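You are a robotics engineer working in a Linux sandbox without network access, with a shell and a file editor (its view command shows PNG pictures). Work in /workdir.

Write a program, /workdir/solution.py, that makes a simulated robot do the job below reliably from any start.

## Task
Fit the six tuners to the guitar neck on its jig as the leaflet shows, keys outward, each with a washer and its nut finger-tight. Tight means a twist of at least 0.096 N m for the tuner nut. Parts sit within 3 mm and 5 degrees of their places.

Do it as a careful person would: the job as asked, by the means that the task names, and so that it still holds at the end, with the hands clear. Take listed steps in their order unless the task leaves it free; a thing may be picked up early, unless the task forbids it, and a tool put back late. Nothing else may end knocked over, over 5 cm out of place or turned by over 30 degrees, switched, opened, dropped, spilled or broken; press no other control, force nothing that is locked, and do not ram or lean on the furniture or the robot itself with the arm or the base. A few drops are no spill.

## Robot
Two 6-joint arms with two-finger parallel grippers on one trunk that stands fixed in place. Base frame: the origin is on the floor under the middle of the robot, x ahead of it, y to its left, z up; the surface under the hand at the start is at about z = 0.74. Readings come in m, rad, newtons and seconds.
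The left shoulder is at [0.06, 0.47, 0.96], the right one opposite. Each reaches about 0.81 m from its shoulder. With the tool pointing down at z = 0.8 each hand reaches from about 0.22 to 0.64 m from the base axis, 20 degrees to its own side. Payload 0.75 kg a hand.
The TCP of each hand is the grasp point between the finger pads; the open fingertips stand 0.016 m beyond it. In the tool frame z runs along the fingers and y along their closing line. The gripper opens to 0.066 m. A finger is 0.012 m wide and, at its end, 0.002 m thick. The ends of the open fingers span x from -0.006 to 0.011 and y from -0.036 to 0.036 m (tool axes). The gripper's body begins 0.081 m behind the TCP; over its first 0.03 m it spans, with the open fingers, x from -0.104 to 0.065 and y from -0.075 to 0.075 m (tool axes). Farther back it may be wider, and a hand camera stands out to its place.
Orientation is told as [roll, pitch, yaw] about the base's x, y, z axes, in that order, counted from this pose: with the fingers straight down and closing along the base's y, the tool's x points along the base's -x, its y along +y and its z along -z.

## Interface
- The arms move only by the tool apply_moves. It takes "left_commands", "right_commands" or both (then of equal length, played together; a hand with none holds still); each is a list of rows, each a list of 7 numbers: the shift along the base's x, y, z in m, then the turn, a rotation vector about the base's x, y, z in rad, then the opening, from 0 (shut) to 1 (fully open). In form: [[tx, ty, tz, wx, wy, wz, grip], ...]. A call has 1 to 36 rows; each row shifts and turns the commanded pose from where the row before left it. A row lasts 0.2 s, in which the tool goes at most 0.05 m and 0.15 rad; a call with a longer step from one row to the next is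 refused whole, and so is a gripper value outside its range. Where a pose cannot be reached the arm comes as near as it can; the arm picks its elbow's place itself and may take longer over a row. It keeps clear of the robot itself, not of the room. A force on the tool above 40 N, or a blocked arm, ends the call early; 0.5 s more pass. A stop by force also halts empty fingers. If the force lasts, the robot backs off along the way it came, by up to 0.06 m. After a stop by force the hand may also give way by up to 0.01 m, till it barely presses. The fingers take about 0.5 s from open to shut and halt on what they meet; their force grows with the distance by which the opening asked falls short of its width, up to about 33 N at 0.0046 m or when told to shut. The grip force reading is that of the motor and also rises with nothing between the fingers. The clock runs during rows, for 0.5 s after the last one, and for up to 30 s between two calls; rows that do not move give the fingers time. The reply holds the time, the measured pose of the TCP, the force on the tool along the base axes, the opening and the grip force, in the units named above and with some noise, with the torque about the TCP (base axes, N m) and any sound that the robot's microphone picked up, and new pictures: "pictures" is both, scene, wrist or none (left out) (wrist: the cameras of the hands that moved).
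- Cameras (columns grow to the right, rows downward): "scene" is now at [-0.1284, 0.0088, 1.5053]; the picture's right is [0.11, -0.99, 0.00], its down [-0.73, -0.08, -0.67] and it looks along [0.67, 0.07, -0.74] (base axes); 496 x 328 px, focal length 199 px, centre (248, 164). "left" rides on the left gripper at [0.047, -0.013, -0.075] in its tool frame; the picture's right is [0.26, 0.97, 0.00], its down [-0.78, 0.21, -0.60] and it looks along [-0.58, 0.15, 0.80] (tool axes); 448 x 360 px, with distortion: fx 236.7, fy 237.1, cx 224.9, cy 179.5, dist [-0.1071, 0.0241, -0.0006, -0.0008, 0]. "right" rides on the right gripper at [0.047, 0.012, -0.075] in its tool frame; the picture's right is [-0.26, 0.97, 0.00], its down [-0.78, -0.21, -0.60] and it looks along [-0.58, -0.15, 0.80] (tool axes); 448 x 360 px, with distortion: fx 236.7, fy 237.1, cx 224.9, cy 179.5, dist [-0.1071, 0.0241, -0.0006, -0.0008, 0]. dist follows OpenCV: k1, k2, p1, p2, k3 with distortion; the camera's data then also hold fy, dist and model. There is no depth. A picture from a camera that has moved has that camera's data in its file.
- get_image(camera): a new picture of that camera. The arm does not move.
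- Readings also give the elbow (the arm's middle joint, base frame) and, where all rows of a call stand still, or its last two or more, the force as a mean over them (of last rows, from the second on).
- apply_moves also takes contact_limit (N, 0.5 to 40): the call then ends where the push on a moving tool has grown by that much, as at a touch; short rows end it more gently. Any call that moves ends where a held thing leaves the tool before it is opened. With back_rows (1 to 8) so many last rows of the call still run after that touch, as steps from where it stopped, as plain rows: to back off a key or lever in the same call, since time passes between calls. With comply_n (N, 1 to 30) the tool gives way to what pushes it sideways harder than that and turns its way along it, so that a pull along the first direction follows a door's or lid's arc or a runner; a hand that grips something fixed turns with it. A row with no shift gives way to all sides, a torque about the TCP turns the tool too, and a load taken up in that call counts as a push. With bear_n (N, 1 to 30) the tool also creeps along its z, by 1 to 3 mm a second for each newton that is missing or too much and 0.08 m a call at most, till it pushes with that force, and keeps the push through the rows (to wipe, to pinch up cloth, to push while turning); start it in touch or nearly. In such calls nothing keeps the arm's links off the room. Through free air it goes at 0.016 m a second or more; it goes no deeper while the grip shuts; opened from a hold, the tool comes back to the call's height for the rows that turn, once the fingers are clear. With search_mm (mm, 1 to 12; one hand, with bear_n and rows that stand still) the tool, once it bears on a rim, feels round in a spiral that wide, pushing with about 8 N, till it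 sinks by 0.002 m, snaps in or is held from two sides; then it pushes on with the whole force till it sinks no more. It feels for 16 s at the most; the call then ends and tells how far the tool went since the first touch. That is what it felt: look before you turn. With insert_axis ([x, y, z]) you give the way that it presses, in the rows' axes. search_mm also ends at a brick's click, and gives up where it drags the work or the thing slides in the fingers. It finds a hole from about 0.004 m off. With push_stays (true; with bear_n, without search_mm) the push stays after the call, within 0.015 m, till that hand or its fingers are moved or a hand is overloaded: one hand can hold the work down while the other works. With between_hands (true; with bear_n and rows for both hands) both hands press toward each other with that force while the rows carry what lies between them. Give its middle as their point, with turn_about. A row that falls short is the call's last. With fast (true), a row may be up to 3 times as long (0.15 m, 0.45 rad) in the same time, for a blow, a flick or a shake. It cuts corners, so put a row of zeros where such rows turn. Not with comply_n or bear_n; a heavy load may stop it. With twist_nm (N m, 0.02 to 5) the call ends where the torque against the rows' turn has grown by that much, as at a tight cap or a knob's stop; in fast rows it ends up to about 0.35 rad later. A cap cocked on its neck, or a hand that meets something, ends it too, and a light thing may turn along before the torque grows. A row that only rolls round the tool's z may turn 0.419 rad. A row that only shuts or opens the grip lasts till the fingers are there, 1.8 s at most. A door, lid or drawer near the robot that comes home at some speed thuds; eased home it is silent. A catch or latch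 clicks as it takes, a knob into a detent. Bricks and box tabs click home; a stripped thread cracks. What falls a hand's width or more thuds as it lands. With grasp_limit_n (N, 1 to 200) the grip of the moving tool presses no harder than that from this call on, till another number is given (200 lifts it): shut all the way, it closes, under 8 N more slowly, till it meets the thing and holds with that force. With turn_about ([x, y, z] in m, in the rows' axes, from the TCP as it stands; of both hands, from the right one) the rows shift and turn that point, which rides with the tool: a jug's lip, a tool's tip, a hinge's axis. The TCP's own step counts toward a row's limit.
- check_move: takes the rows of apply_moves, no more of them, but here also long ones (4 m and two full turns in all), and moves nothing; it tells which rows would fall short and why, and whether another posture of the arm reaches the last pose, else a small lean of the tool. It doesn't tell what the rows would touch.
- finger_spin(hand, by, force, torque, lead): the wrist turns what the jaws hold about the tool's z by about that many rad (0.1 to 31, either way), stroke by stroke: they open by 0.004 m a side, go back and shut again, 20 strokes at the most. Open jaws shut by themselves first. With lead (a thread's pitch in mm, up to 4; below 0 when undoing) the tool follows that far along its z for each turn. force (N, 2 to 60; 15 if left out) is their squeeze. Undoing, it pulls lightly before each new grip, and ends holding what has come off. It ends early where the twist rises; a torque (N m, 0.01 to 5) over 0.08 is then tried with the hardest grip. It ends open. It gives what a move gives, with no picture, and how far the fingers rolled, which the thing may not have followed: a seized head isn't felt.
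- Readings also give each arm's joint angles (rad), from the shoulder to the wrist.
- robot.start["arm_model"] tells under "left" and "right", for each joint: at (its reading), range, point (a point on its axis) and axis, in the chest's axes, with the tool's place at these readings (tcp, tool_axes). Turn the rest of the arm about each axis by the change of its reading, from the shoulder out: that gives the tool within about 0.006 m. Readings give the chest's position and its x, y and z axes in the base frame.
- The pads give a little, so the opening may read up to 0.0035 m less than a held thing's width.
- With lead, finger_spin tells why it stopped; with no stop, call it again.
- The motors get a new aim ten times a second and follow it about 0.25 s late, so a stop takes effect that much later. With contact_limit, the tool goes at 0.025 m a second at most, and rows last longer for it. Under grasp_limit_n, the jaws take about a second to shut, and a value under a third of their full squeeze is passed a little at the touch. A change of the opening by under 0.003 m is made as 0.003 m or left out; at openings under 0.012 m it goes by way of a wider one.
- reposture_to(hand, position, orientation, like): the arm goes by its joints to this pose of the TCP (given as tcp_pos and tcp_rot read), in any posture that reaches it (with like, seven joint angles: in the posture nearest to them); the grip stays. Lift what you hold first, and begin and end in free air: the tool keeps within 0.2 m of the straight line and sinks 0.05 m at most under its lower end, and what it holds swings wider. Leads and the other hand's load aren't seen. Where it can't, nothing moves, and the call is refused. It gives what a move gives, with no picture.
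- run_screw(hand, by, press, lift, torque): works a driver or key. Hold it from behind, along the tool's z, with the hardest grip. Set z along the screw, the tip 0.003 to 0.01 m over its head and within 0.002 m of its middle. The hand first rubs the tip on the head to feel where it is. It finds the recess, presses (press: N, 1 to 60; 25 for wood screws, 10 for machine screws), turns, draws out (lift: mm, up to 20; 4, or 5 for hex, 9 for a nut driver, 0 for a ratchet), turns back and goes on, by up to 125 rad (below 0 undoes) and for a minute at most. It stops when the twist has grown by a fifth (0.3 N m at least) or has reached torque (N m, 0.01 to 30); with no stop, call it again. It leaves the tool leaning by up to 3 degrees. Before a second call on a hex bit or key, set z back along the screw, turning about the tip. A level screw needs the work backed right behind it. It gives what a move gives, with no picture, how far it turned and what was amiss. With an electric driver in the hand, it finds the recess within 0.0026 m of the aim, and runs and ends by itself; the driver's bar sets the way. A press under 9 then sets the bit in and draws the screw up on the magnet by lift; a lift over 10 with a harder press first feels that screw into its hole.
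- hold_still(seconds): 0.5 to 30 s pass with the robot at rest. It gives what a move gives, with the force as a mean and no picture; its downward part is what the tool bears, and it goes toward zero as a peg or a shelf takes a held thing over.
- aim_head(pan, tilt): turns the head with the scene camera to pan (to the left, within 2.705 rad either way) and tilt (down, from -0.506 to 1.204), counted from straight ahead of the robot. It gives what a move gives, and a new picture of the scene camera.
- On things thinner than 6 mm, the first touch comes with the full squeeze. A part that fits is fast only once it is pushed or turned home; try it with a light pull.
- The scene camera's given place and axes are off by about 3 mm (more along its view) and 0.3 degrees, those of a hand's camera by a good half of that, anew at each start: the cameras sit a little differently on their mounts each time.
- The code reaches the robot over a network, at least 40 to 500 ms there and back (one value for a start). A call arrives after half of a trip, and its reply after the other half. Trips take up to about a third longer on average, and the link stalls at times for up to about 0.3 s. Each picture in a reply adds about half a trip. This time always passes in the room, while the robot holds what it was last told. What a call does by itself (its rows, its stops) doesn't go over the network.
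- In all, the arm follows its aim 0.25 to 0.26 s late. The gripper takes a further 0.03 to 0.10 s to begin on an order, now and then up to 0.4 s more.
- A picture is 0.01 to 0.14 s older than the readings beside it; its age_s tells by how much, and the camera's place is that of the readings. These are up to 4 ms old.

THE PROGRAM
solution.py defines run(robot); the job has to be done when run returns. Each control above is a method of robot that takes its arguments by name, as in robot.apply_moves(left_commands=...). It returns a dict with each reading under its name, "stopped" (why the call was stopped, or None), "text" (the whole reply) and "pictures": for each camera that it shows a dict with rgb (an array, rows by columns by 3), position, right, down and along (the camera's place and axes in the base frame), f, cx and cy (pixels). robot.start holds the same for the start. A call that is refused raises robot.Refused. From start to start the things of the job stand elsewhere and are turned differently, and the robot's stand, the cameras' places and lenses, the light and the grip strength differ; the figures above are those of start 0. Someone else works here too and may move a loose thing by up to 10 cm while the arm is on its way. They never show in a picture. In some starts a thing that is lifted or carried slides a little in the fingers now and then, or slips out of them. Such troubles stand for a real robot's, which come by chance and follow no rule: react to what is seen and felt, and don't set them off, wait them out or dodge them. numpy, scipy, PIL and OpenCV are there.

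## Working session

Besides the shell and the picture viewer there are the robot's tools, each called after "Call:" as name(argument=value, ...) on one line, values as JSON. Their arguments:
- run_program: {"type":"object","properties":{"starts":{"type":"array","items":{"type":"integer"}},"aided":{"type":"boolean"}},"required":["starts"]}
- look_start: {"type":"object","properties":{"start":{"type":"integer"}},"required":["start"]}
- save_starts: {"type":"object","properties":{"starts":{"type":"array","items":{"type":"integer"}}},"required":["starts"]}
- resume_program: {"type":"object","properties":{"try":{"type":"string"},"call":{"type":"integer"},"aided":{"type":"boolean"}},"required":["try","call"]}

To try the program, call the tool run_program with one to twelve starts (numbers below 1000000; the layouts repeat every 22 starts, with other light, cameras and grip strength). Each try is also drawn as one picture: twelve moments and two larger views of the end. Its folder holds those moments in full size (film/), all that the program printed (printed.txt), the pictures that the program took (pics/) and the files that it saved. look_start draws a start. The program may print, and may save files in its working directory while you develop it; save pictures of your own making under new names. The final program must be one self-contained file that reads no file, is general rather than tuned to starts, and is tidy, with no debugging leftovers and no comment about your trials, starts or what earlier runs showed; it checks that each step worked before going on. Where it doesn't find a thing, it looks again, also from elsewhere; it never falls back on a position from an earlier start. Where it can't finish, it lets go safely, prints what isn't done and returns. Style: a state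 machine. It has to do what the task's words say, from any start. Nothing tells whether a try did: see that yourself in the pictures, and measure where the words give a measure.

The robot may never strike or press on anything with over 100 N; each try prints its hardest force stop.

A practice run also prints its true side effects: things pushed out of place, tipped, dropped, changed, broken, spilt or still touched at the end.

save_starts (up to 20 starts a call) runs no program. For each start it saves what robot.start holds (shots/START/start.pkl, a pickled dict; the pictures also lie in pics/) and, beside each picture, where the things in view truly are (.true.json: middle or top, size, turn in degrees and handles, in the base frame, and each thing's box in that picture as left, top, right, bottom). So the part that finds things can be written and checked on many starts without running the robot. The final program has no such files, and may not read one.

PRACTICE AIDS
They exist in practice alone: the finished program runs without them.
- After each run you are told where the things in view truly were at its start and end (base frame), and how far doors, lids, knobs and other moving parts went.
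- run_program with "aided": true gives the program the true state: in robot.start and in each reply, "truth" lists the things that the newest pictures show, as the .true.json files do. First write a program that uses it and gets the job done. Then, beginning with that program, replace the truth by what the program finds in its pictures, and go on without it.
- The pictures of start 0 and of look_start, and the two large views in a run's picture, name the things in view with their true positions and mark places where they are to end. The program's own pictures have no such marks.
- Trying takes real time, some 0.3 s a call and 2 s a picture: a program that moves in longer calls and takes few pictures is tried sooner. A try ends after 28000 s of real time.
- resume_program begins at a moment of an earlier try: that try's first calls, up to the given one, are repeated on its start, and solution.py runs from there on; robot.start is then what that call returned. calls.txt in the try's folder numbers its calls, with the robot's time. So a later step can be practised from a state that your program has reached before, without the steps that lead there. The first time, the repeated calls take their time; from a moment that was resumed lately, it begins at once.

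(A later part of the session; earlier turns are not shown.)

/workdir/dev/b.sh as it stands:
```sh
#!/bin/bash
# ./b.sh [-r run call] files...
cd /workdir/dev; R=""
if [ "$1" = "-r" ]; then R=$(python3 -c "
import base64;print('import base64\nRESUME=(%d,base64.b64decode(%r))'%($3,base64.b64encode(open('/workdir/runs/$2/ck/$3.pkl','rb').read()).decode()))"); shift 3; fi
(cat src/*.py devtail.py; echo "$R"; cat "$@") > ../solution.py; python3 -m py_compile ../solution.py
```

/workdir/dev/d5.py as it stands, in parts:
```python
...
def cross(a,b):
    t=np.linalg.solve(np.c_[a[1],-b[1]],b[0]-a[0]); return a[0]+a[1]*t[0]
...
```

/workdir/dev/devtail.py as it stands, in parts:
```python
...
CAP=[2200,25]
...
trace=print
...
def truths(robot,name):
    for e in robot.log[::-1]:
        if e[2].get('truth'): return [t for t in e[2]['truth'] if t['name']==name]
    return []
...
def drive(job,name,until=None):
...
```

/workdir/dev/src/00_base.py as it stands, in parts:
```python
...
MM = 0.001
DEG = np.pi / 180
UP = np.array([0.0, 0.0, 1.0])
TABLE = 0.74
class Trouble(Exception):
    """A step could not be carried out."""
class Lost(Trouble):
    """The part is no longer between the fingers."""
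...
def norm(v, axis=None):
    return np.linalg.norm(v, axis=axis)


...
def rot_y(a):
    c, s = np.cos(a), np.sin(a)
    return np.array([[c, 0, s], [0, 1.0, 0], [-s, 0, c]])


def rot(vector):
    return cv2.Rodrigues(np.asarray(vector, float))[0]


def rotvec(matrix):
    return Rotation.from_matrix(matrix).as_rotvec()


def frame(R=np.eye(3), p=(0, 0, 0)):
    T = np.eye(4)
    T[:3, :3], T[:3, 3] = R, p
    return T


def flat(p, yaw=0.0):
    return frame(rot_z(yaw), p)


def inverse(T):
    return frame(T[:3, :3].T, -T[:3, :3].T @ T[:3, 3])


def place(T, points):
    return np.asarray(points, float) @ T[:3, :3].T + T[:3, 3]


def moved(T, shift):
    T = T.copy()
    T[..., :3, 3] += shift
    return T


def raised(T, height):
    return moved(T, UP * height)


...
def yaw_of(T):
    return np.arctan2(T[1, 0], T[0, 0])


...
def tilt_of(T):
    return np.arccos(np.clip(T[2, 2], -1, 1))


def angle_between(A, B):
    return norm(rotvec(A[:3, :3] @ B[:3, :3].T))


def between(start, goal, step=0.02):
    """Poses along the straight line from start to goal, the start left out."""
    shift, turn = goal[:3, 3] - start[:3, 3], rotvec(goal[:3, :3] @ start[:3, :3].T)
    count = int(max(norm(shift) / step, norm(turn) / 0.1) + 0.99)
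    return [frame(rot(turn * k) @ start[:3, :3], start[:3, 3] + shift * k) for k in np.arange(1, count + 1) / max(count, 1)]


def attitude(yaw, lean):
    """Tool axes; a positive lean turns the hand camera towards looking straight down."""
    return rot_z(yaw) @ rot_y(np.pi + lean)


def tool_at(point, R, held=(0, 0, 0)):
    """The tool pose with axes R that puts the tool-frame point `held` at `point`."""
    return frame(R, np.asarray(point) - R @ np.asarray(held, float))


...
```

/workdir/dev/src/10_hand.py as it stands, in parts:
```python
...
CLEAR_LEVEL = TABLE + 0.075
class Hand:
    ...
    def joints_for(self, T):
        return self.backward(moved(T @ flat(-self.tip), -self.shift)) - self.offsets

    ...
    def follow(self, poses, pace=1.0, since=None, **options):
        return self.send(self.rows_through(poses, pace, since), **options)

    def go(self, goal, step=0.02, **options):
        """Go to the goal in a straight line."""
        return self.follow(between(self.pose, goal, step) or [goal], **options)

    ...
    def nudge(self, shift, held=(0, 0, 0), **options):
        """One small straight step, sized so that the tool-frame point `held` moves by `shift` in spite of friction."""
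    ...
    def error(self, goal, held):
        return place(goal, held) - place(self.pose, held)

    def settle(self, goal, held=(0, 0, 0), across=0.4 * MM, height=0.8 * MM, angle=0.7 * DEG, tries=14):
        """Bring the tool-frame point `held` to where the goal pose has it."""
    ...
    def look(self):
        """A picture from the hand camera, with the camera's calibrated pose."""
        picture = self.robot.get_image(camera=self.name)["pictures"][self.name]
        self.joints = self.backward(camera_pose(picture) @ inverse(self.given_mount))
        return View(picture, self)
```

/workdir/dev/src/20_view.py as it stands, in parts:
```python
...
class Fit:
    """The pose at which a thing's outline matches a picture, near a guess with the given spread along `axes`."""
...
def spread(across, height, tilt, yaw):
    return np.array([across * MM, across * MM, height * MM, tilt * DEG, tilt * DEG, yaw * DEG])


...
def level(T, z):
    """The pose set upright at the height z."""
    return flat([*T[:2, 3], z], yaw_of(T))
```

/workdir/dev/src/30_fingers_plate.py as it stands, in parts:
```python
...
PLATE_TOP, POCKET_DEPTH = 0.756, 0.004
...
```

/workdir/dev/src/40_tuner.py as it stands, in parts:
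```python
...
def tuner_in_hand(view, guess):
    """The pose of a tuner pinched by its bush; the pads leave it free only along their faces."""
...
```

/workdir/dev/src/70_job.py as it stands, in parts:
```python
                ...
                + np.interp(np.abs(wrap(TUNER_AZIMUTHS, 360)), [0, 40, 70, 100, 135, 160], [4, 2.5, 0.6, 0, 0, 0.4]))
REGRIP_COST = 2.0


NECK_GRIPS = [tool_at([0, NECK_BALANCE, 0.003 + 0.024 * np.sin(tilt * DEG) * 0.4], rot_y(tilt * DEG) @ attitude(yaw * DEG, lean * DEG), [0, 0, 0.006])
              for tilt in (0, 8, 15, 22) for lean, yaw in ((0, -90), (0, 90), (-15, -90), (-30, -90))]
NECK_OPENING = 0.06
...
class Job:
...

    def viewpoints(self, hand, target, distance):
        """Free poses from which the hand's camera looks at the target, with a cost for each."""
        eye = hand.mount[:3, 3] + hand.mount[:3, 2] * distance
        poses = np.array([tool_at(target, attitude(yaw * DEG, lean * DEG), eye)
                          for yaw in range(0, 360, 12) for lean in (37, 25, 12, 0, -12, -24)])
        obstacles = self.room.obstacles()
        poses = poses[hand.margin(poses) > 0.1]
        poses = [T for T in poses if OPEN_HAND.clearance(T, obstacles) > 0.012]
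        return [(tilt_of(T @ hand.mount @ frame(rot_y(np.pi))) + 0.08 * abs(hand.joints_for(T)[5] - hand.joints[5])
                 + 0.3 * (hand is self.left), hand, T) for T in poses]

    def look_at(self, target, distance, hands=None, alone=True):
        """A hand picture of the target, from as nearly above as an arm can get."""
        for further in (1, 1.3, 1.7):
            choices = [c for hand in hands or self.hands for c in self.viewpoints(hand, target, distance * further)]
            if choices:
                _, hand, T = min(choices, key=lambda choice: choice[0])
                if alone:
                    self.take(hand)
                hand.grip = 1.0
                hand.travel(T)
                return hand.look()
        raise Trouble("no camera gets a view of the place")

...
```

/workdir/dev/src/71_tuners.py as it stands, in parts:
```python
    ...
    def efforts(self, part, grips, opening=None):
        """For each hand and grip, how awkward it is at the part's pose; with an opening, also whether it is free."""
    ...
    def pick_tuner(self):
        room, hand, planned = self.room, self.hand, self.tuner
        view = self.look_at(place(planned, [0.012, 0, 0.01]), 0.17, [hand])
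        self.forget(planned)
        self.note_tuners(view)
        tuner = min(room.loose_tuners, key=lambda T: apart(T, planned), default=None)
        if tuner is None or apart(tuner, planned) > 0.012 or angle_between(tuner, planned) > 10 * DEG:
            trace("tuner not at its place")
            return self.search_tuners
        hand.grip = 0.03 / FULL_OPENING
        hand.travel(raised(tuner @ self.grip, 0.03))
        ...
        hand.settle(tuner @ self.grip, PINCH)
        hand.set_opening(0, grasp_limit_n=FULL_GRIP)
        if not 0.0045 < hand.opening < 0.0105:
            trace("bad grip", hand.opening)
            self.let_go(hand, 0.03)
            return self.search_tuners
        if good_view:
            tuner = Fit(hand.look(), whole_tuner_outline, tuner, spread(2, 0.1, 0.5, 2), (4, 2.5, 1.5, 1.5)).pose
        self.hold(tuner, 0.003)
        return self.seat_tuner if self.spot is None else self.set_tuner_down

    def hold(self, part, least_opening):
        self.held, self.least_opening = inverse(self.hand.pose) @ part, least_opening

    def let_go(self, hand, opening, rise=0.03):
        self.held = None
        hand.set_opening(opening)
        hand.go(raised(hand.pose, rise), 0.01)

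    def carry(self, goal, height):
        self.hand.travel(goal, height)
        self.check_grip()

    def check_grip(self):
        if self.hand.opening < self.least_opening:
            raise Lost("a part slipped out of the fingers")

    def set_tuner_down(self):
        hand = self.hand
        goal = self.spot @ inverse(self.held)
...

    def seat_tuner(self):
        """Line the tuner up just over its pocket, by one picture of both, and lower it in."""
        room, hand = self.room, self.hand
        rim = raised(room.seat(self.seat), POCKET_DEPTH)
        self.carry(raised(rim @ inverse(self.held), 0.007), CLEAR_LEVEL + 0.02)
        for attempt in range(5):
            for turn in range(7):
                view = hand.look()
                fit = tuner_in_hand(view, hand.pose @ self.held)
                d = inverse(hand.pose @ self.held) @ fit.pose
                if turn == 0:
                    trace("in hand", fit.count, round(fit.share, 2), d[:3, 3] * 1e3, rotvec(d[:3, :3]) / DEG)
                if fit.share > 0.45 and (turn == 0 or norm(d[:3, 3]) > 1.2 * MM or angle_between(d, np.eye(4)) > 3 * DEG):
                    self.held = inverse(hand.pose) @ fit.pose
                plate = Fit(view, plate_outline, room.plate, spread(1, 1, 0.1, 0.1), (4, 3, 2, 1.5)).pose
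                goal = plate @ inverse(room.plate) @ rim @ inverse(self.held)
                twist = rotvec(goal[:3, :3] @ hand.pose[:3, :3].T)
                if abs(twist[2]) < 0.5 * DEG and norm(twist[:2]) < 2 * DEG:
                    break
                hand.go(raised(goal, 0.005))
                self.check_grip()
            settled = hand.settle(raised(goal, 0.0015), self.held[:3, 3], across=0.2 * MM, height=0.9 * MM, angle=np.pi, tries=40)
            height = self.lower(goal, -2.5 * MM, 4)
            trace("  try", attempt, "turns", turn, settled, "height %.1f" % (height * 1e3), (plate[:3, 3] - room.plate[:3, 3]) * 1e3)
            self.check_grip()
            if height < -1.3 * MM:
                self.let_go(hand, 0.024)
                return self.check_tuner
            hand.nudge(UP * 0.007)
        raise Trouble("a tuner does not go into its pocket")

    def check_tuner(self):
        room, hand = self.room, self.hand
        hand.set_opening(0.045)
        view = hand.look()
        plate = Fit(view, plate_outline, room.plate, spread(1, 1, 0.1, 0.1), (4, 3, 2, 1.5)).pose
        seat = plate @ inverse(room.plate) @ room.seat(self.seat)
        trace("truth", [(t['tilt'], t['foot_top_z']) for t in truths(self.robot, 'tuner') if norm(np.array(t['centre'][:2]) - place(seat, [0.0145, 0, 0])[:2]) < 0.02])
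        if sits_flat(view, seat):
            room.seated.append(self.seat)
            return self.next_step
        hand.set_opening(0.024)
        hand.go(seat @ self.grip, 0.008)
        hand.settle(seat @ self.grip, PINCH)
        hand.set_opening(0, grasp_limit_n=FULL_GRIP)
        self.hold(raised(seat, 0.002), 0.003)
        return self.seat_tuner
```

View /workdir/v/t.png

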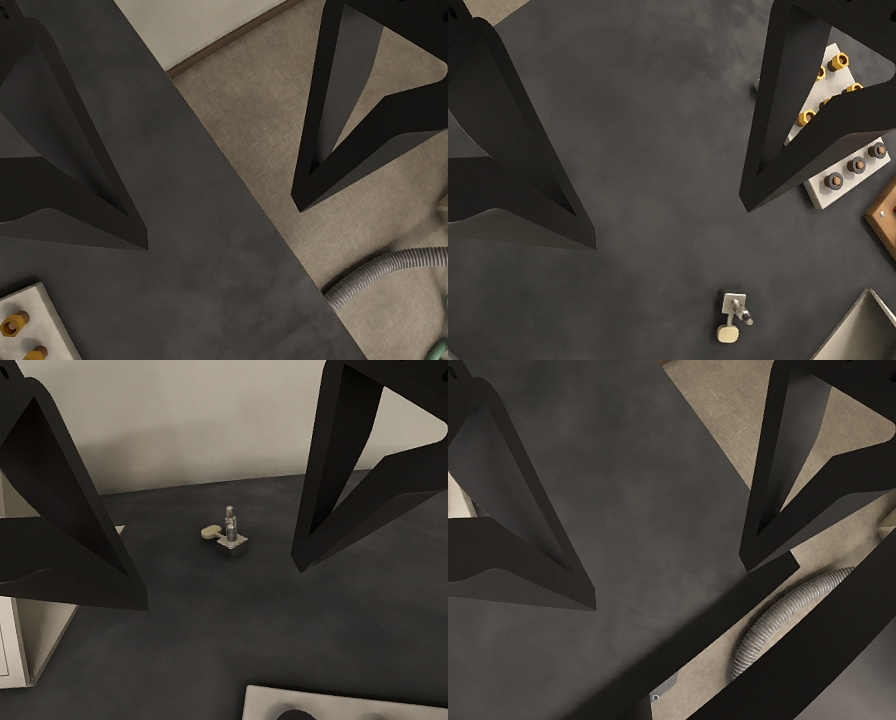

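```bash
cd /workdir/dev; rm -rf ../runs/043_start8/pics ../runs/043_start11/pics; git init -q . 2>/dev/null; git add -A >/dev/null; git commit -qm "state at run 043" ; python3 - <<'E'
import re
def sub(f,a,b,c=1):
    s=open(f).read(); assert a in s,(f,a); open(f,'w').write(s.replace(a,b,c))
sub('src/10_hand.py','''                    raise Lost("a part slipped out of the fingers")
                break''','''                    raise Lost("a part slipped out of the fingers")
                if "torque" not in reply["stopped"]:
                    raise Trouble("the hand met something")
                break''')
sub('src/70_job.py','''    def viewpoints(self, hand, target, distance):
        """Free poses from which the hand's camera looks at the target, with a cost for each."""
        eye = hand.mount[:3, 3] + hand.mount[:3, 2] * distance
        poses = np.array([tool_at(target, attitude(yaw * DEG, lean * DEG), eye)
                          for yaw in range(0, 360, 12) for lean in (37, 25, 12, 0, -12, -24)])''','''    def viewpoints(self, hand, target, distance, aside=0):
        """Free poses from which the hand's camera has the target in the middle or aside by some degrees, each with a cost."""
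        ray = rot_y(aside * DEG) @ hand.mount[:3, 2]
        poses = np.array([tool_at(target, attitude(yaw * DEG, lean * DEG), hand.mount[:3, 3] + ray * distance)
                          for yaw in range(0, 360, 12) for lean in (37, 25, 12, 0, -12, -24)])''')
sub('src/70_job.py','''        return [(tilt_of(T @ hand.mount @ frame(rot_y(np.pi))) + 0.08 * abs(hand.joints_for(T)[5] - hand.joints[5])
                 + 0.3 * (hand is self.left), hand, T) for T in poses]

    def look_at(self, target, distance, hands=None, alone=True):''','''        return [(np.arccos(-T[2, :3] @ ray) + 0.08 * abs(hand.joints_for(T)[5] - hand.joints[5]) + 0.01 * aside
                 + 0.3 * (hand is self.left), hand, T) for T in poses]

    def look_at(self, target, distance, hands=None, alone=True, asides=(0,)):''')
sub('src/70_job.py','''            choices = [c for hand in hands or self.hands for c in self.viewpoints(hand, target, distance * further)]''','''            choices = [choice for hand in hands or self.hands for aside in asides
                       for choice in self.viewpoints(hand, target, distance * further, aside)]''')
sub('src/71_tuners.py','0.17, [hand])','0.17, [hand], asides=(0, 22))')
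s=open('src/71_tuners.py').read()
a=s.index('    def seat_tuner(self):'); b=s.index('    def check_tuner(self):')
s=s[:a]+'''    def seat_tuner(self):
        """Tip the tuner towards one corner and line it up over its pocket, by a picture of both."""
        room, hand = self.room, self.hand
        rim = raised(room.seat(self.seat), POCKET_DEPTH)
        tipped = [rim @ frame(rot(np.cross(UP, corner) * TIP_IN)) for corner in CORNERS]
        costs = [self.efforts(raised(T, -0.003), inverse(self.held)[None], 0.014)[self.hands.index(hand), 0] + 0.2 * corner[0]
                 for T, corner in zip(tipped, CORNERS)]
        k = np.argsort(costs, kind="stable")[self.attempt % max(np.isfinite(costs).sum(), 1)]
        self.way = rim[:3, :3] @ CORNERS[k]
        pose = tipped[k] @ flat((0, 0, 0), TRIAL_YAWS[self.attempt] * DEG)
        hover = UP * 0.008 - self.way * BACK_OFF
        if self.attempt == 0:
            self.carry(moved(pose @ inverse(self.held), hover), CLEAR_LEVEL + 0.02)
        else:
            hand.go(moved(pose @ inverse(self.held), hover))
        for turn in range(6):
            view = hand.look()
            fit = tuner_in_hand(view, hand.pose @ self.held)
            d = inverse(hand.pose @ self.held) @ fit.pose
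            trace("in hand", fit.count, round(fit.share, 2), d[:3, 3] * 1e3, rotvec(d[:3, :3]) / DEG, "corner", k, np.array(costs)) if turn == 0 else 0
            if fit.share > 0.45 and (turn == 0 or norm(d[:3, 3]) > 1.2 * MM or angle_between(d, np.eye(4)) > 3 * DEG):
                self.held = inverse(hand.pose) @ fit.pose
            self.goal = self.see_plate(view) @ inverse(room.plate) @ pose @ inverse(self.held)
            twist = rotvec(self.goal[:3, :3] @ hand.pose[:3, :3].T)
            if abs(twist[2]) < 0.7 * DEG and norm(twist[:2]) < 1.8 * DEG:
                break
            hand.go(moved(self.goal, hover))
            self.check_grip()
        return self.slide_tuner

    def see_plate(self, view):
        return Fit(view, plate_outline, self.room.plate, spread(1, 1, 0.1, 0.1), (4, 3, 2, 1.5)).pose

    def slide_tuner(self):
        """Dip the low corner into the pocket, slide it against both walls, press it down and set the tuner upright."""
        hand, foot, way = self.hand, self.held[:3, 3], self.way
        start = moved(self.goal, DIP * UP - way * BACK_OFF)
        hand.settle(raised(start, 0.003), foot, across=0.7 * MM, height=1.2 * MM, angle=np.pi)
        hand.settle(start, foot, across=1.2 * MM, height=0.5 * MM, angle=np.pi, tries=4)
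        asked = hand.pose
        for k in range(9):
            step = way * 1.5 * MM + UP * 0.4 * hand.error(start, foot)[2] if k < 5 else way * 0.2 * MM - UP * 1.3 * MM
            hand.nudge(step, foot)
            asked = moved(asked, step)
            trace("    ", k, -hand.error(self.goal, foot) * 1e3 * np.r_[np.sign(way[:2]), 1], end="\\n" if k == 8 else "") if k in (4, 8) else 0
        self.check_grip()
        seat = self.room.seat(self.seat)
        if hand.error(self.goal, foot)[2] > 1.2 * MM:
            upright = flat([*place(hand.pose, foot)[:2], seat[2, 3] - 0.002], yaw_of(seat))
            hand.follow(between(asked, upright @ inverse(self.held), 0.004), since=asked)
            asked = upright @ inverse(self.held)
            trace("  try", self.attempt, "upright", -hand.error(self.goal, foot) * 1e3, rotvec((hand.pose @ self.held @ inverse(seat))[:3, :3]) / DEG, [(t['tilt'], t['yaw'], t['foot_top_z'][0]) for t in truths(self.robot, 'tuner') if norm(np.array(t['centre'][:2]) - place(seat, [0.0145, 0, 0])[:2]) < 0.02])
            if hand.error(self.goal, foot)[2] > 2.8 * MM:
                self.let_go(hand, 0.024)
                return self.check_tuner
        hand.follow([raised(hand.pose, 0.004), raised(hand.pose, 0.01)], since=asked)
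        return self.retry_tuner

    def retry_tuner(self):
        self.attempt += 1
        if self.attempt < len(TRIAL_YAWS):
            return self.seat_tuner
        self.spot = self.tuner
        return self.set_tuner_down

'''+s[b:]
s=s.replace('''        plate = Fit(view, plate_outline, room.plate, spread(1, 1, 0.1, 0.1), (4, 3, 2, 1.5)).pose
        seat = plate @ inverse(room.plate) @ room.seat(self.seat)''','''        seat = self.see_plate(view) @ inverse(room.plate) @ room.seat(self.seat)''')
s=s.replace('''        self.hold(raised(seat, 0.002), 0.003)
        return self.seat_tuner''','''        self.hold(raised(seat, 0.002), 0.003)
        hand.go(raised(hand.pose, 0.012), 0.004)
        return self.retry_tuner''')
s=s.replace('''        self.hold(tuner, 0.003)
''','''        self.hold(tuner, 0.003)
        self.tuner, self.attempt = level(tuner, TABLE), 0
''')
open('src/71_tuners.py','w').write(s)
sub('src/70_job.py','REGRIP_COST = 2.0\n','''REGRIP_COST = 2.0
CORNERS = np.array([[-1, 1, 0], [-1, -1, 0], [1, 1, 0], [1, -1, 0]])
TIP_IN, BACK_OFF, DIP = 5 * DEG, 0.003, 0.0007
TRIAL_YAWS = (0, 0, 1.5, -1.5, 0)
''')
E
cat > mainT.py <<'E'
CAP[0]=800
@dev
def run(job,name):
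    drive(job,name,'find_neck')
E
grep -h "stopped:" ../runs/04[13]*/out.txt | sed -E 's/.*stopped: //; s/[0-9.]+/N/g; s/\((left|right) hand\)//' | cut -c1-90 | sort | uniq -c; ./b.sh mainT.py
```

```text
     10 stopped in row N : the arm was blocked (forearm on something outside); the commanded pose 
      4 stopped in row N : the arm was blocked (hand on something outside); the commanded pose is 
     12 stopped in row N : the arm was blocked; the commanded pose is now the measured one
   1022 stopped in row N : the force on the tool passed its limit at N N (the readings are from af
      7 stopped in row N : the held thing left the tool; the commanded pose is now the measured on
      7 stopped in row N : the torque grew by the amount asked; the commanded pose is now the meas
bash: git: command not found
bash: git: command not found
```

```bash
cd /workdir/dev; sed -i 's/if "torque" not in reply/if "torque grew" not in reply/' src/10_hand.py; ./b.sh mainT.py
```

```text
(no output)
```

Call:
run_program(starts=[0,2,3,4,5,8,9,10,11,13,18,19], aided=true)

```text
start 0: the program ran to its end; ended at 869 s after 800 calls; force stops 0; side effects: none; picture: runs/045_start0/film.png
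truly, at the start (base frame, m): guitar neck middle [0.379, 0.163, 0.754], turned -88.0 degrees; tuner middle [0.489, -0.468, 0.762], turned -85.0 degrees; tuner middle [0.569, -0.462, 0.762], turned 33.0 degrees; fibre washer middle [0.616, -0.27, 0.761], turned -91.0 degrees; tuner middle [0.502, -0.208, 0.762], turned -17.0 degrees; fibre washer middle [0.65, -0.271, 0.761], turned -91.0 degrees; tuner middle [0.483, -0.285, 0.762], turned 69.0 degrees; fibre washer middle [0.581, -0.303, 0.761], turned -91.0 degrees; tuner middle [0.4, -0.276, 0.762], turned 143.0 degrees; fibre washer middle [0.615, -0.304, 0.761], turned -91.0 degrees; tuner middle [0.72, -0.256, 0.762], turned 58.0 degrees; fibre washer middle [0.649, -0.305, 0.761], turned -91.0 degrees; tuner nut middle [0.58, -0.337, 0.763], turned -91.0 degrees; tuner nut middle [0.614, -0.338, 0.763], turned -91.0 degrees; tuner nut middle [0.648, -0.339, 0.763], turned -91.0 degrees; tuner nut middle [0.579, -0.371, 0.763], turned -91.0 degrees
truly, at the end (base frame, m): guitar neck middle [0.379, 0.163, 0.754], turned -88.0 degrees; tuner middle [0.582, -0.084, 0.774], turned 91.0 degrees; tuner middle [0.569, -0.462, 0.762], turned 33.0 degrees; tuner middle [0.515, -0.205, 0.762], turned -10.0 degrees; tuner middle [0.452, -0.354, 0.762], turned 58.0 degrees; tuner middle [0.582, -0.046, 0.774], turned 89.0 degrees; peg board middle [0.614, -0.321, 0.752], turned -91.0 degrees; tuner leaflet middle [0.793, 0.088, 0.873], turned -102.0 degrees; tail block middle [0.508, 0.845, 0.76], turned 0.0 degrees

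start 2: the program ran to its end; ended at 842 s after 800 calls; force stops 1, the hardest at 40 N; side effects: nk tuner6 is still touched; picture: runs/045_start2/film.png
truly, at the start (base frame, m): guitar neck middle [0.283, 0.322, 0.754], turned -92.0 degrees; tuner middle [0.403, -0.177, 0.762], turned 25.0 degrees; fibre washer middle [0.486, -0.033, 0.761], turned -91.0 degrees; tuner middle [0.564, -0.24, 0.762], turned -36.0 degrees; tuner middle [0.282, -0.197, 0.762], turned -92.0 degrees; tuner middle [0.386, -0.044, 0.762], turned -172.0 degrees; fibre washer middle [0.485, -0.067, 0.761], turned -91.0 degrees; tuner middle [0.301, -0.072, 0.762], turned -109.0 degrees; tuner middle [0.681, -0.141, 0.762], turned 30.0 degrees; tuner nut middle [0.485, -0.101, 0.763], turned -91.0 degrees; tuner nut middle [0.519, -0.135, 0.763], turned -91.0 degrees; tuner leaflet middle [0.648, 0.236, 0.873], turned -79.0 degrees
truly, at the end (base frame, m): guitar neck middle [0.283, 0.322, 0.754], turned -92.0 degrees; tuner middle [0.482, 0.116, 0.774], turned 90.0 degrees; tuner middle [0.404, 0.116, 0.774], turned -91.0 degrees; tuner middle [0.404, 0.153, 0.774], turned -89.0 degrees; tuner middle [0.482, 0.154, 0.774], turned 90.0 degrees; tuner middle [0.682, -0.142, 0.762], turned 31.0 degrees; peg board middle [0.519, -0.084, 0.752], turned -91.0 degrees; tuner leaflet middle [0.648, 0.236, 0.873], turned -79.0 degrees

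start 3: the program ran to its end; ended at 1130 s after 762 calls; force stops 0; side effects: none; picture: runs/045_start3/film.png
truly, at the start (base frame, m): guitar neck middle [0.329, 0.247, 0.754], turned -87.0 degrees; tuner middle [0.5, -0.215, 0.762], turned -131.0 degrees; fibre washer middle [0.624, -0.213, 0.761], turned -119.0 degrees; tuner middle [0.37, -0.218, 0.762], turned -21.0 degrees; fibre washer middle [0.653, -0.229, 0.761], turned -119.0 degrees; tuner middle [0.341, -0.141, 0.762], turned 159.0 degrees; fibre washer middle [0.683, -0.246, 0.761], turned -119.0 degrees; tuner middle [0.393, -0.29, 0.762], turned -32.0 degrees; fibre washer middle [0.607, -0.243, 0.761], turned -119.0 degrees; tuner middle [0.483, -0.365, 0.762], turned -168.0 degrees; fibre washer middle [0.637, -0.259, 0.761], turned -119.0 degrees; tuner middle [0.422, -0.395, 0.762], turned -156.0 degrees; tuner nut middle [0.591, -0.272, 0.763], turned -119.0 degrees; tuner nut middle [0.62, -0.289, 0.763], turned -119.0 degrees; tuner nut middle [0.65, -0.305, 0.763], turned -119.0 degrees; tuner nut middle [0.574, -0.302, 0.763], turned -119.0 degrees
truly, at the end (base frame, m): guitar neck middle [0.329, 0.247, 0.754], turned -87.0 degrees; tuner middle [0.454, -0.072, 0.774], turned -90.0 degrees; fibre washer middle [0.624, -0.213, 0.761], turned -119.0 degrees; tuner middle [0.454, 0.004, 0.774], turned -90.0 degrees; fibre washer middle [0.653, -0.229, 0.761], turned -119.0 degrees; tuner middle [0.533, 0.004, 0.774], turned 90.0 degrees; tuner middle [0.454, -0.034, 0.774], turned -90.0 degrees; fibre washer middle [0.607, -0.243, 0.761], turned -119.0 degrees; tuner middle [0.533, -0.072, 0.774], turned 90.0 degrees; fibre washer middle [0.637, -0.259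, 0.761], turned -119.0 degrees; tuner middle [0.533, -0.034, 0.774], turned 91.0 degrees; tuner nut middle [0.591, -0.272, 0.763], turned -119.0 degrees; tuner nut middle [0.62, -0.289, 0.763], turned -119.0 degrees; tuner nut middle [0.574, -0.302, 0.763], turned -119.0 degrees; tuner nut middle [0.604, -0.319, 0.763], turned -119.0 degrees; peg board middle [0.629, -0.274, 0.752], turned -119.0 degrees

start 4: the program ran to its end; ended at 663 s after 529 calls; force stops 0; side effects: none; picture: runs/045_start4/film.png
truly, at the start (base frame, m): guitar neck middle [0.251, 0.173, 0.754], turned -85.0 degrees; tuner middle [0.455, -0.382, 0.762], turned 163.0 degrees; tuner middle [0.3, -0.424, 0.762], turned -160.0 degrees; fibre washer middle [0.583, -0.212, 0.761], turned -88.0 degrees; tuner middle [0.401, -0.322, 0.762], turned -20.0 degrees; fibre washer middle [0.617, -0.211, 0.761], turned -88.0 degrees; tuner middle [0.587, -0.394, 0.762], turned 135.0 degrees; fibre washer middle [0.55, -0.247, 0.761], turned -88.0 degrees; tuner middle [0.431, -0.228, 0.762], turned -70.0 degrees; fibre washer middle [0.584, -0.246, 0.761], turned -88.0 degrees; tuner middle [0.263, -0.235, 0.762], turned 71.0 degrees; fibre washer middle [0.617, -0.245, 0.761], turned -88.0 degrees; tuner nut middle [0.55, -0.281, 0.763], turned -88.0 degrees; tuner nut middle [0.584, -0.28, 0.763], turned -88.0 degrees; tuner nut middle [0.618, -0.279, 0.763], turned -88.0 degrees; tuner nut middle [0.551, -0.315, 0.763], turned -88.0 degrees
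truly, at the end (base frame, m): guitar neck middle [0.251, 0.173, 0.754], turned -85.0 degrees; tuner middle [0.482, -0.046, 0.774], turned 90.0 degrees; tuner middle [0.404, -0.122, 0.774], turned -90.0 degrees; tuner middle [0.404, -0.046, 0.774], turned -90.0 degrees; tuner middle [0.483, -0.084, 0.774], turned 90.0 degrees; tuner middle [0.483, -0.122, 0.774], turned 90.0 degrees; tuner middle [0.404, -0.084, 0.774], turned -91.0 degrees; peg board middle [0.584, -0.263, 0.752], turned -88.0 degrees; tuner leaflet middle [0.688, 0.071, 0.873], turned -85.0 degrees; tail block middle [0.408, 0.845, 0.76], turned 0.0 degrees

start 5: the program ran to its end; ended at 806 s after 800 calls; force stops 0; side effects: nk tuner2 is still touched; picture: runs/045_start5/film.png
truly, at the start (base frame, m): guitar neck middle [0.292, 0.199, 0.754], turned -93.0 degrees; tuner middle [0.687, -0.204, 0.762], turned 50.0 degrees; fibre washer middle [0.483, -0.224, 0.761], turned -98.0 degrees; tuner middle [0.566, -0.026, 0.762], turned 162.0 degrees; fibre washer middle [0.517, -0.229, 0.761], turned -98.0 degrees; tuner middle [0.478, -0.448, 0.762], turned -65.0 degrees; fibre washer middle [0.55, -0.234, 0.761], turned -98.0 degrees; tuner middle [0.416, -0.462, 0.762], turned 158.0 degrees; fibre washer middle [0.478, -0.258, 0.761], turned -98.0 degrees; tuner middle [0.266, -0.191, 0.762], turned -96.0 degrees; fibre washer middle [0.512, -0.263, 0.761], turned -98.0 degrees; tuner middle [0.266, -0.324, 0.762], turned 155.0 degrees; fibre washer middle [0.546, -0.268, 0.761], turned -98.0 degrees; tuner nut middle [0.473, -0.292, 0.763], turned -98.0 degrees; tuner nut middle [0.507, -0.296, 0.763], turned -98.0 degrees; tuner nut middle [0.541, -0.301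, 0.763], turned -98.0 degrees
truly, at the end (base frame, m): guitar neck middle [0.292, 0.199, 0.754], turned -93.0 degrees; fibre washer middle [0.483, -0.224, 0.761], turned -98.0 degrees; tuner middle [0.404, -0.082, 0.779], turned -91.0 degrees; fibre washer middle [0.517, -0.229, 0.761], turned -98.0 degrees; tuner middle [0.404, -0.046, 0.774], turned -91.0 degrees; fibre washer middle [0.55, -0.234, 0.761], turned -98.0 degrees; tuner middle [0.483, -0.084, 0.774], turned 90.0 degrees; fibre washer middle [0.478, -0.258, 0.761], turned -98.0 degrees; tuner middle [0.482, -0.046, 0.774], turned 90.0 degrees; fibre washer middle [0.512, -0.263, 0.761], turned -98.0 degrees; tuner middle [0.482, -0.122, 0.774], turned 92.0 degrees; fibre washer middle [0.546, -0.268, 0.761], turned -98.0 degrees; tuner nut middle [0.473, -0.292, 0.763], turned -98.0 degrees; tuner nut middle [0.507, -0.296, 0.763], turned -98.0 degrees; tuner nut middle [0.541, -0.301, 0.763], turned -98.0 degrees; tuner nut middle [0.468, -0.325, 0.763], turned -98.0 degrees

start 8: the program ran to its end; ended at 911 s after 800 calls; force stops 0; side effects: nk tuner2 is still touched; picture: runs/045_start8/film.png
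truly, at the start (base frame, m): guitar neck middle [0.299, 0.324, 0.754], turned -96.0 degrees; tuner middle [0.348, -0.123, 0.762], turned 106.0 degrees; fibre washer middle [0.465, -0.078, 0.761], turned -103.0 degrees; tuner middle [0.584, -0.285, 0.762], turned 88.0 degrees; fibre washer middle [0.498, -0.086, 0.761], turned -103.0 degrees; tuner middle [0.695, -0.068, 0.762], turned 129.0 degrees; fibre washer middle [0.531, -0.093, 0.761], turned -103.0 degrees; tuner middle [0.695, -0.192, 0.762], turned -46.0 degrees; fibre washer middle [0.457, -0.111, 0.761], turned -103.0 degrees; tuner middle [0.498, -0.271, 0.762], turned 42.0 degrees; fibre washer middle [0.49, -0.119, 0.761], turned -103.0 degrees; tuner middle [0.572, -0.009, 0.762], turned 30.0 degrees; fibre washer middle [0.523, -0.127, 0.761], turned -103.0 degrees; tuner nut middle [0.449, -0.144, 0.763], turned -103.0 degrees; tuner nut middle [0.482, -0.152, 0.763], turned -103.0 degrees; tuner nut middle [0.515, -0.16, 0.763], turned -103.0 degrees
truly, at the end (base frame, m): guitar neck middle [0.299, 0.324, 0.754], turned -96.0 degrees; tuner middle [0.483, 0.104, 0.774], turned 90.0 degrees; tuner middle [0.485, 0.065, 0.791], turned 90.0 degrees; tuner middle [0.695, -0.192, 0.762], turned -46.0 degrees; tuner middle [0.403, 0.105, 0.775], turned -91.0 degrees; tuner middle [0.572, -0.009, 0.762], turned 30.0 degrees; peg board middle [0.486, -0.135, 0.752], turned -103.0 degrees; tuner leaflet middle [0.648, 0.255, 0.873], turned -87.0 degrees

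start 9: the program ran to its end; ended at 477 s after 361 calls; force stops 0; side effects: none; picture: runs/045_start9/film.png
truly, at the start (base frame, m): guitar neck middle [0.304, 0.206, 0.754], turned -92.0 degrees; tuner middle [0.328, -0.352, 0.762], turned -112.0 degrees; fibre washer middle [0.543, -0.282, 0.761], turned -101.0 degrees; tuner middle [0.604, -0.479, 0.762], turned -106.0 degrees; fibre washer middle [0.577, -0.288, 0.761], turned -101.0 degrees; tuner middle [0.293, -0.224, 0.762], turned -79.0 degrees; fibre washer middle [0.61, -0.295, 0.761], turned -101.0 degrees; tuner middle [0.564, 0.029, 0.762], turned 19.0 degrees; fibre washer middle [0.537, -0.315, 0.761], turned -101.0 degrees; tuner middle [0.587, -0.088, 0.762], turned 60.0 degrees; fibre washer middle [0.57, -0.321, 0.761], turned -101.0 degrees; tuner middle [0.395, -0.41, 0.762], turned -143.0 degrees; fibre washer middle [0.604, -0.328, 0.761], turned -101.0 degrees; tuner nut middle [0.53, -0.348, 0.763], turned -101.0 degrees; tuner nut middle [0.564, -0.355, 0.763], turned -101.0 degrees; tuner nut middle [0.597, -0.361, 0.763], turned -101.0 degrees
truly, at the end (base frame, m): guitar neck middle [0.304, 0.206, 0.754], turned -92.0 degrees; tuner middle [0.483, -0.122, 0.774], turned 91.0 degrees; fibre washer middle [0.543, -0.282, 0.761], turned -101.0 degrees; tuner middle [0.404, -0.046, 0.774], turned -90.0 degrees; fibre washer middle [0.577, -0.288, 0.761], turned -101.0 degrees; tuner middle [0.483, -0.084, 0.774], turned 90.0 degrees; fibre washer middle [0.61, -0.295, 0.761], turned -101.0 degrees; tuner middle [0.404, -0.122, 0.774], turned -90.0 degrees; fibre washer middle [0.537, -0.315, 0.761], turned -101.0 degrees; tuner middle [0.404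, -0.084, 0.774], turned -90.0 degrees; fibre washer middle [0.57, -0.321, 0.761], turned -101.0 degrees; tuner middle [0.483, -0.046, 0.774], turned 90.0 degrees; fibre washer middle [0.604, -0.328, 0.761], turned -101.0 degrees; tuner nut middle [0.53, -0.348, 0.763], turned -101.0 degrees; tuner nut middle [0.564, -0.355, 0.763], turned -101.0 degrees; tuner nut middle [0.524, -0.382, 0.763], turned -101.0 degrees

start 10: the program ran to its end; ended at 841 s after 800 calls; force stops 0; side effects: nk tuner3 is still touched; picture: runs/045_start10/film.png
truly, at the start (base frame, m): guitar neck middle [0.227, 0.4, 0.754], turned -87.0 degrees; tuner middle [0.496, 0.077, 0.762], turned -12.0 degrees; fibre washer middle [0.501, -0.086, 0.761], turned -63.0 degrees; tuner middle [0.246, -0.141, 0.762], turned 138.0 degrees; fibre washer middle [0.531, -0.071, 0.761], turned -63.0 degrees; tuner middle [0.354, -0.146, 0.762], turned -164.0 degrees; fibre washer middle [0.562, -0.056, 0.761], turned -63.0 degrees; tuner middle [0.354, -0.214, 0.762], turned 136.0 degrees; fibre washer middle [0.516, -0.117, 0.761], turned -63.0 degrees; tuner middle [0.242, -0.216, 0.762], turned -148.0 degrees; fibre washer middle [0.546, -0.102, 0.761], turned -63.0 degrees; tuner middle [0.39, -0.052, 0.762], turned -136.0 degrees; fibre washer middle [0.577, -0.086, 0.761], turned -63.0 degrees; tuner nut middle [0.531, -0.147, 0.763], turned -63.0 degrees; tuner nut middle [0.562, -0.132, 0.763], turned -63.0 degrees; tuner nut middle [0.592, -0.117, 0.763], turned -63.0 degrees
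truly, at the end (base frame, m): guitar neck middle [0.227, 0.4, 0.754], turned -87.0 degrees; tuner middle [0.433, 0.154, 0.774], turned 91.0 degrees; tuner middle [0.246, -0.141, 0.762], turned 138.0 degrees; tuner middle [0.429, 0.073, 0.782], turned 89.0 degrees; tuner middle [0.353, 0.116, 0.774], turned -90.0 degrees; tuner middle [0.432, 0.116, 0.774], turned 90.0 degrees; tuner middle [0.354, 0.154, 0.774], turned -90.0 degrees; peg board middle [0.554, -0.117, 0.752], turned -63.0 degrees; tuner leaflet middle [0.658, 0.325, 0.873], turned -98.0 degrees

start 11: the program ran to its end; ended at 797 s after 800 calls; force stops 0; side effects: nk tuner3 is still touched; picture: runs/045_start11/film.png
truly, at the start (base frame, m): guitar neck middle [0.245, 0.094, 0.754], turned -98.0 degrees; tuner middle [0.335, -0.425, 0.762], turned 178.0 degrees; fibre washer middle [0.429, -0.201, 0.761], turned -90.0 degrees; tuner middle [0.551, -0.128, 0.762], turned -134.0 degrees; fibre washer middle [0.463, -0.201, 0.761], turned -90.0 degrees; tuner middle [0.363, -0.215, 0.762], turned 15.0 degrees; fibre washer middle [0.497, -0.201, 0.761], turned -90.0 degrees; tuner middle [0.673, -0.192, 0.762], turned -118.0 degrees; fibre washer middle [0.429, -0.235, 0.761], turned -90.0 degrees; tuner middle [0.565, -0.288, 0.762], turned 39.0 degrees; fibre washer middle [0.463, -0.235, 0.761], turned -90.0 degrees; tuner middle [0.322, -0.356, 0.762], turned -79.0 degrees; fibre washer middle [0.497, -0.235, 0.761], turned -90.0 degrees; tuner nut middle [0.429, -0.269, 0.763], turned -90.0 degrees; tuner nut middle [0.463, -0.269, 0.763], turned -90.0 degrees; tuner nut middle [0.497, -0.269, 0.763], turned -90.0 degrees
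truly, at the end (base frame, m): guitar neck middle [0.245, 0.094, 0.754], turned -98.0 degrees; tuner middle [0.432, 0.004, 0.774], turned 90.0 degrees; fibre washer middle [0.429, -0.201, 0.761], turned -90.0 degrees; tuner middle [0.551, -0.128, 0.762], turned -134.0 degrees; fibre washer middle [0.463, -0.201, 0.761], turned -90.0 degrees; tuner middle [0.356, 0.004, 0.779], turned -91.0 degrees; tuner middle [0.673, -0.192, 0.762], turned -118.0 degrees; fibre washer middle [0.429, -0.235, 0.761], turned -90.0 degrees; tuner middle [0.322, -0.356, 0.762], turned -79.0 degrees; peg board middle [0.463, -0.252, 0.752], turned -90.0 degrees; tuner leaflet middle [0.684, 0.149, 0.873], turned -84.0 degrees; tail block middle [0.358, 0.895, 0.76], turned 0.0 degrees; neck block middle [0.458, 0.89, 0.76], turned 0.0 degrees

start 13: the program ran to its end; ended at 1029 s after 800 calls; force stops 0; side effects: nk tuner5 is still touched; nk tuner5 does not stay where it was left; picture: runs/045_start13/film.png
truly, at the start (base frame, m): guitar neck middle [0.374, 0.273, 0.754], turned -89.0 degrees; tuner middle [0.448, -0.324, 0.762], turned 145.0 degrees; fibre washer middle [0.543, -0.132, 0.761], turned -106.0 degrees; tuner middle [0.356, -0.085, 0.762], turned 128.0 degrees; fibre washer middle [0.576, -0.141, 0.761], turned -106.0 degrees; tuner middle [0.381, -0.15, 0.762], turned 68.0 degrees; fibre washer middle [0.609, -0.151, 0.761], turned -106.0 degrees; tuner middle [0.45, 0.142, 0.762], turned 178.0 degrees; fibre washer middle [0.534, -0.165, 0.761], turned -106.0 degrees; tuner middle [0.627, 0.165, 0.762], turned -152.0 degrees; fibre washer middle [0.566, -0.174, 0.761], turned -106.0 degrees; tuner middle [0.653, -0.324,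 0.762], turned -23.0 degrees; fibre washer middle [0.599, -0.184, 0.761], turned -106.0 degrees; tuner nut middle [0.524, -0.197, 0.763], turned -106.0 degrees; tuner nut middle [0.557, -0.207, 0.763], turned -106.0 degrees; tuner nut middle [0.59, -0.216, 0.763], turned -106.0 degrees
truly, at the end (base frame, m): guitar neck middle [0.374, 0.273, 0.754], turned -89.0 degrees; tuner middle [0.583, 0.016, 0.774], turned 90.0 degrees; tuner middle [0.356, -0.085, 0.762], turned 128.0 degrees; tuner middle [0.381, -0.15, 0.762], turned 68.0 degrees; fibre washer middle [0.609, -0.151, 0.761], turned -106.0 degrees; tuner middle [0.582, 0.054, 0.774], turned 90.0 degrees; tuner middle [0.5, 0.051, 0.789], turned -85.0 degrees; tuner middle [0.653, -0.324, 0.762], turned -23.0 degrees; fibre washer middle [0.599, -0.184, 0.761], turned -106.0 degrees; tuner nut middle [0.59, -0.216, 0.763], turned -106.0 degrees; peg board middle [0.562, -0.19, 0.752], turned -106.0 degrees; tuner leaflet middle [0.829, 0.068, 0.873], turned -78.0 degrees

start 18: the program ran to its end; ended at 1127 s after 800 calls; force stops 0; side effects: nk tuner1 is still touched; nk tuner1 does not stay where it was left; picture: runs/045_start18/film.png
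truly, at the start (base frame, m): guitar neck middle [0.266, 0.121, 0.754], turned -93.0 degrees; tuner middle [0.667, -0.165, 0.762], turned -77.0 degrees; fibre washer middle [0.43, -0.188, 0.761], turned -90.0 degrees; fibre washer middle [0.464, -0.188, 0.761], turned -90.0 degrees; tuner middle [0.212, -0.3, 0.762], turned -76.0 degrees; fibre washer middle [0.498, -0.189, 0.761], turned -90.0 degrees; tuner middle [0.277, -0.389, 0.762], turned -75.0 degrees; fibre washer middle [0.43, -0.222, 0.761], turned -90.0 degrees; tuner middle [0.292, -0.321, 0.762], turned -63.0 degrees; fibre washer middle [0.464, -0.222, 0.761], turned -90.0 degrees; tuner middle [0.32, -0.245, 0.762], turned -123.0 degrees; fibre washer middle [0.498, -0.223, 0.761], turned -90.0 degrees; tuner nut middle [0.43, -0.256, 0.763], turned -90.0 degrees; tuner nut middle [0.464, -0.256, 0.763], turned -90.0 degrees; tuner nut middle [0.498, -0.257, 0.763], turned -90.0 degrees; tuner nut middle [0.429, -0.29, 0.763], turned -90.0 degrees
truly, at the end (base frame, m): guitar neck middle [0.266, 0.121, 0.754], turned -93.0 degrees; tuner middle [0.351, -0.07, 0.785], turned -90.0 degrees; tuner middle [0.353, -0.034, 0.774], turned -92.0 degrees; tuner middle [0.433, -0.072, 0.774], turned 89.0 degrees; tuner middle [0.433, -0.034, 0.774], turned 89.0 degrees; tuner middle [0.354, 0.004, 0.774], turned -90.0 degrees; tuner middle [0.432, 0.004, 0.774], turned 90.0 degrees; peg board middle [0.464, -0.239, 0.752], turned -90.0 degrees; tuner leaflet middle [0.588, 0.125, 0.873], turned -83.0 degrees; tail block middle [0.358, 0.895, 0.76], turned 0.0 degrees

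start 19: the program ran to its end; ended at 974 s after 800 calls; force stops 0; side effects: nk tuner3 is still touched; nk tuner3 does not stay where it was left; picture: runs/045_start19/film.png
truly, at the start (base frame, m): guitar neck middle [0.294, 0.297, 0.754], turned -89.0 degrees; tuner middle [0.331, -0.305, 0.762], turned -91.0 degrees; fibre washer middle [0.476, -0.144, 0.761], turned -98.0 degrees; tuner middle [0.34, -0.099, 0.762], turned -164.0 degrees; fibre washer middle [0.51, -0.149, 0.761], turned -98.0 degrees; tuner middle [0.248, -0.061, 0.762], turned -32.0 degrees; fibre washer middle [0.544, -0.153, 0.761], turned -98.0 degrees; tuner middle [0.403, -0.162, 0.762], turned -178.0 degrees; fibre washer middle [0.472, -0.178, 0.761], turned -98.0 degrees; tuner middle [0.676, -0.074, 0.762], turned -87.0 degrees; fibre washer middle [0.506, -0.182, 0.761], turned -98.0 degrees; tuner middle [0.3, -0.214, 0.762], turned -119.0 degrees; fibre washer middle [0.539, -0.187, 0.761], turned -98.0 degrees; tuner nut middle [0.468, -0.212, 0.763], turned -98.0 degrees; tuner nut middle [0.501, -0.216, 0.763], turned -98.0 degrees; tuner nut middle [0.535, -0.22, 0.763], turned -98.0 degrees
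truly, at the end (base frame, m): guitar neck middle [0.294, 0.297, 0.754], turned -89.0 degrees; tuner middle [0.331, -0.305, 0.762], turned -91.0 degrees; tuner middle [0.34, -0.099, 0.762], turned -164.0 degrees; tuner middle [0.482, 0.055, 0.787], turned 90.0 degrees; tuner middle [0.403, -0.162, 0.762], turned -178.0 degrees; tuner middle [0.3, -0.214, 0.762], turned -119.0 degrees; tuner leaflet middle [0.669, 0.173, 0.873], turned -87.0 degrees; peg board middle [0.503, -0.199, 0.752], turned -98.0 degrees
```

```bash
cd /workdir/dev; python3 rep.py 45 45
```

```text
#### 045_start0 last: pick_tuner [792] | pickT 8 seat 30 down 5 neck 0 0 ring 0 chkW 0 plans 0 chkN 0 strokes 0
#### 045_start10 last: slide_tuner [789] | pickT 11 seat 30 down 4 neck 0 0 ring 0 chkW 0 plans 0 chkN 0 strokes 0
   pick_tuner [521] | tuner not at its place
   pick_tuner [525] | tuner not at its place
#### 045_start11 last: slide_tuner [794] | pickT 8 seat 34 down 6 neck 0 0 ring 0 chkW 0 plans 0 chkN 0 strokes 0
#### 045_start13 last: seat_tuner [799] | pickT 7 seat 28 down 4 neck 0 0 ring 0 chkW 0 plans 0 chkN 0 strokes 0
#### 045_start18 last: seat_tuner [799] | pickT 10 seat 29 down 4 neck 0 0 ring 0 chkW 0 plans 0 chkN 0 strokes 0
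#### 045_start19 last: seat_tuner [798] | pickT 7 seat 31 down 6 neck 0 0 ring 0 chkW 0 plans 0 chkN 0 strokes 0
#### 045_start2 last: pick_tuner [780] | pickT 10 seat 28 down 4 neck 0 0 ring 0 chkW 0 plans 0 chkN 0 strokes 0
   set_tuner_down [426] |  [427] apply_moves stopped: stopped in row 33 (right hand): the held thing left the tool; the commanded pose is now the meas
   set_tuner_down [426] | !! TROUBLE Lost a part slipped out of the fingers [427]
   slide_tuner [772] |  [776] apply_moves stopped: stopped in row 1 (right hand): the force on the tool passed its limit at 40 N (the readings are fro
   slide_tuner [772] | !! TROUBLE Trouble the hand met something [776]
#### 045_start3 last: find_neck [762] (held) | pickT 9 seat 27 down 3 neck 0 0 ring 0 chkW 0 plans 0 chkN 0 strokes 0
#### 045_start4 last: find_neck [529] (held) | pickT 8 seat 19 down 1 neck 0 0 ring 0 chkW 0 plans 0 chkN 0 strokes 0
   pick_tuner [340] | tuner not at its place
#### 045_start5 last: slide_tuner [795] | pickT 8 seat 32 down 3 neck 0 0 ring 0 chkW 0 plans 0 chkN 0 strokes 0
#### 045_start8 last: slide_tuner [800] | pickT 7 seat 31 down 4 neck 0 0 ring 0 chkW 0 plans 0 chkN 0 strokes 0
#### 045_start9 last: find_neck [361] (held) | pickT 8 seat 9 down 1 neck 0 0 ring 0 chkW 0 plans 0 chkN 0 strokes 0
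   pick_tuner [161] | tuner not at its place
```

```bash
cd /workdir/runs; cat > ../dev/f.sh <<'E'
#!/bin/bash
sed -E 's/([0-9]\.[0-9]{2})[0-9]+/\1/g; s/  +/ /g; s/\[ /[/g; s/ \]/]/g' /workdir/runs/$1/out.txt
E
chmod +x ../dev/f.sh; for s in 11 19 0; do echo "## $s"; ../dev/f.sh 045_start$s | grep -E "^ 4|try|^plan|^sits" | head -14 | cut -c1-130; done; cat 045_*/out.txt | grep -E "^  try" | sed -E 's/.*\] +\[\(/(/' | awk -F, '{print $1,$3}' | sort | uniq -c | sort -k1 -n -r | head
```

```text
## 11
plan right [344.18 -438.57] lean 12 az 260 cost 0.81 seat 0 spot None
 4 [3.6 2.68 -0.16] 8 [4.08 3.28 -1.45]
 try 0 upright [-3.14 -0.79 -2.21] [0.4 -0.21 -0.12] [(1, 90.0, 0.75)]
== retry_tuner [63]
 4 [4.43 2.79 0.75] 8 [3.29 5.92 -1.06]
== retry_tuner [81]
 4 [3.05 5.38 -0.05] 8 [4.76 3. -1.34]
 try 2 upright [5.25 -1.56 -2.65] [0.65 -0.34 0.28] [(2, 90.0, 0.75)]
== retry_tuner [103]
 4 [2.86 4.71 0.45] 8 [3.79 5.68 -0.56]
== retry_tuner [118]
 4 [4.17 5.17 0.15] 8 [3.89 4.53 -1.28]
 try 4 upright [-3.97 -3.64 -2.15] [0.35 -0.57 -0.33] [(3, 90.0, 0.75)]
== retry_tuner [139]
## 19
plan left [252.67 -47.09] lean 12 az 170 cost 1.12 seat 0 spot None
 4 [3.59 5.04 -0.46] 8 [3.01 4.29 -0.73]
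== retry_tuner [89]
 4 [2.58 2.67 0.93] 8 [1.76 5.05 -0.88]
== retry_tuner [110]
 4 [3.15 4.07 0.9] 8 [6.4 3.15 -0.35]
== retry_tuner [126]
 4 [3.7 3.99 -0.18] 8 [4.69 5.31 -0.68]
== retry_tuner [148]
 4 [2.21 3.65 -0.11] 8 [2.94 3.4 -0.29]
== retry_tuner [167]
plan left [254.04 -48.54] lean 12 az 170 cost 1.13 seat 0 spot None
 4 [3.34 4.78 -0.31] 8 [2.57 3.7 -0.68]
== retry_tuner [205]
## 0
plan right [511.14 -196.24] lean 30 az 240 cost 1.71 seat 0 spot None
 4 [-0.92 -0.48 1.29] 8 [-3.11 0.57 1.01]
== retry_tuner [88]
 4 [0.37 2.75 0.62] 8 [0.03 2.71 -0.46]
== retry_tuner [109]
 4 [4.1 4.59 1.71] 8 [4.09 4.65 1.58]
== retry_tuner [128]
 4 [2.08 2.1 0.88] 8 [4.48 4.09 -0.83]
== retry_tuner [150]
 4 [3.48 4.74 0.89] 8 [1.91 3.06 0.95]
== retry_tuner [167]
plan right [397.43 -288.62] lean 30 az 240 cost 1.73 seat 0 spot None
 4 [-0.14 -1.32 0.39] 8 [-1.14 -1.25 -2.15]
 try 0 upright [1.23 -0.88 -3.47] [0.37 -0.34 -0.22] [(0, 90.0, 0.75)]
     21 (1  0.752)]
      9 (2  0.752)]
      7 (0  0.752)]
      4 (7  0.752)]
      3 (6  0.752)]
      3 (3  0.755)]
      2 (5  0.752)]
      2 (3  0.756)]
      2 (3  0.752)]
      2 (2  0.756)]
```

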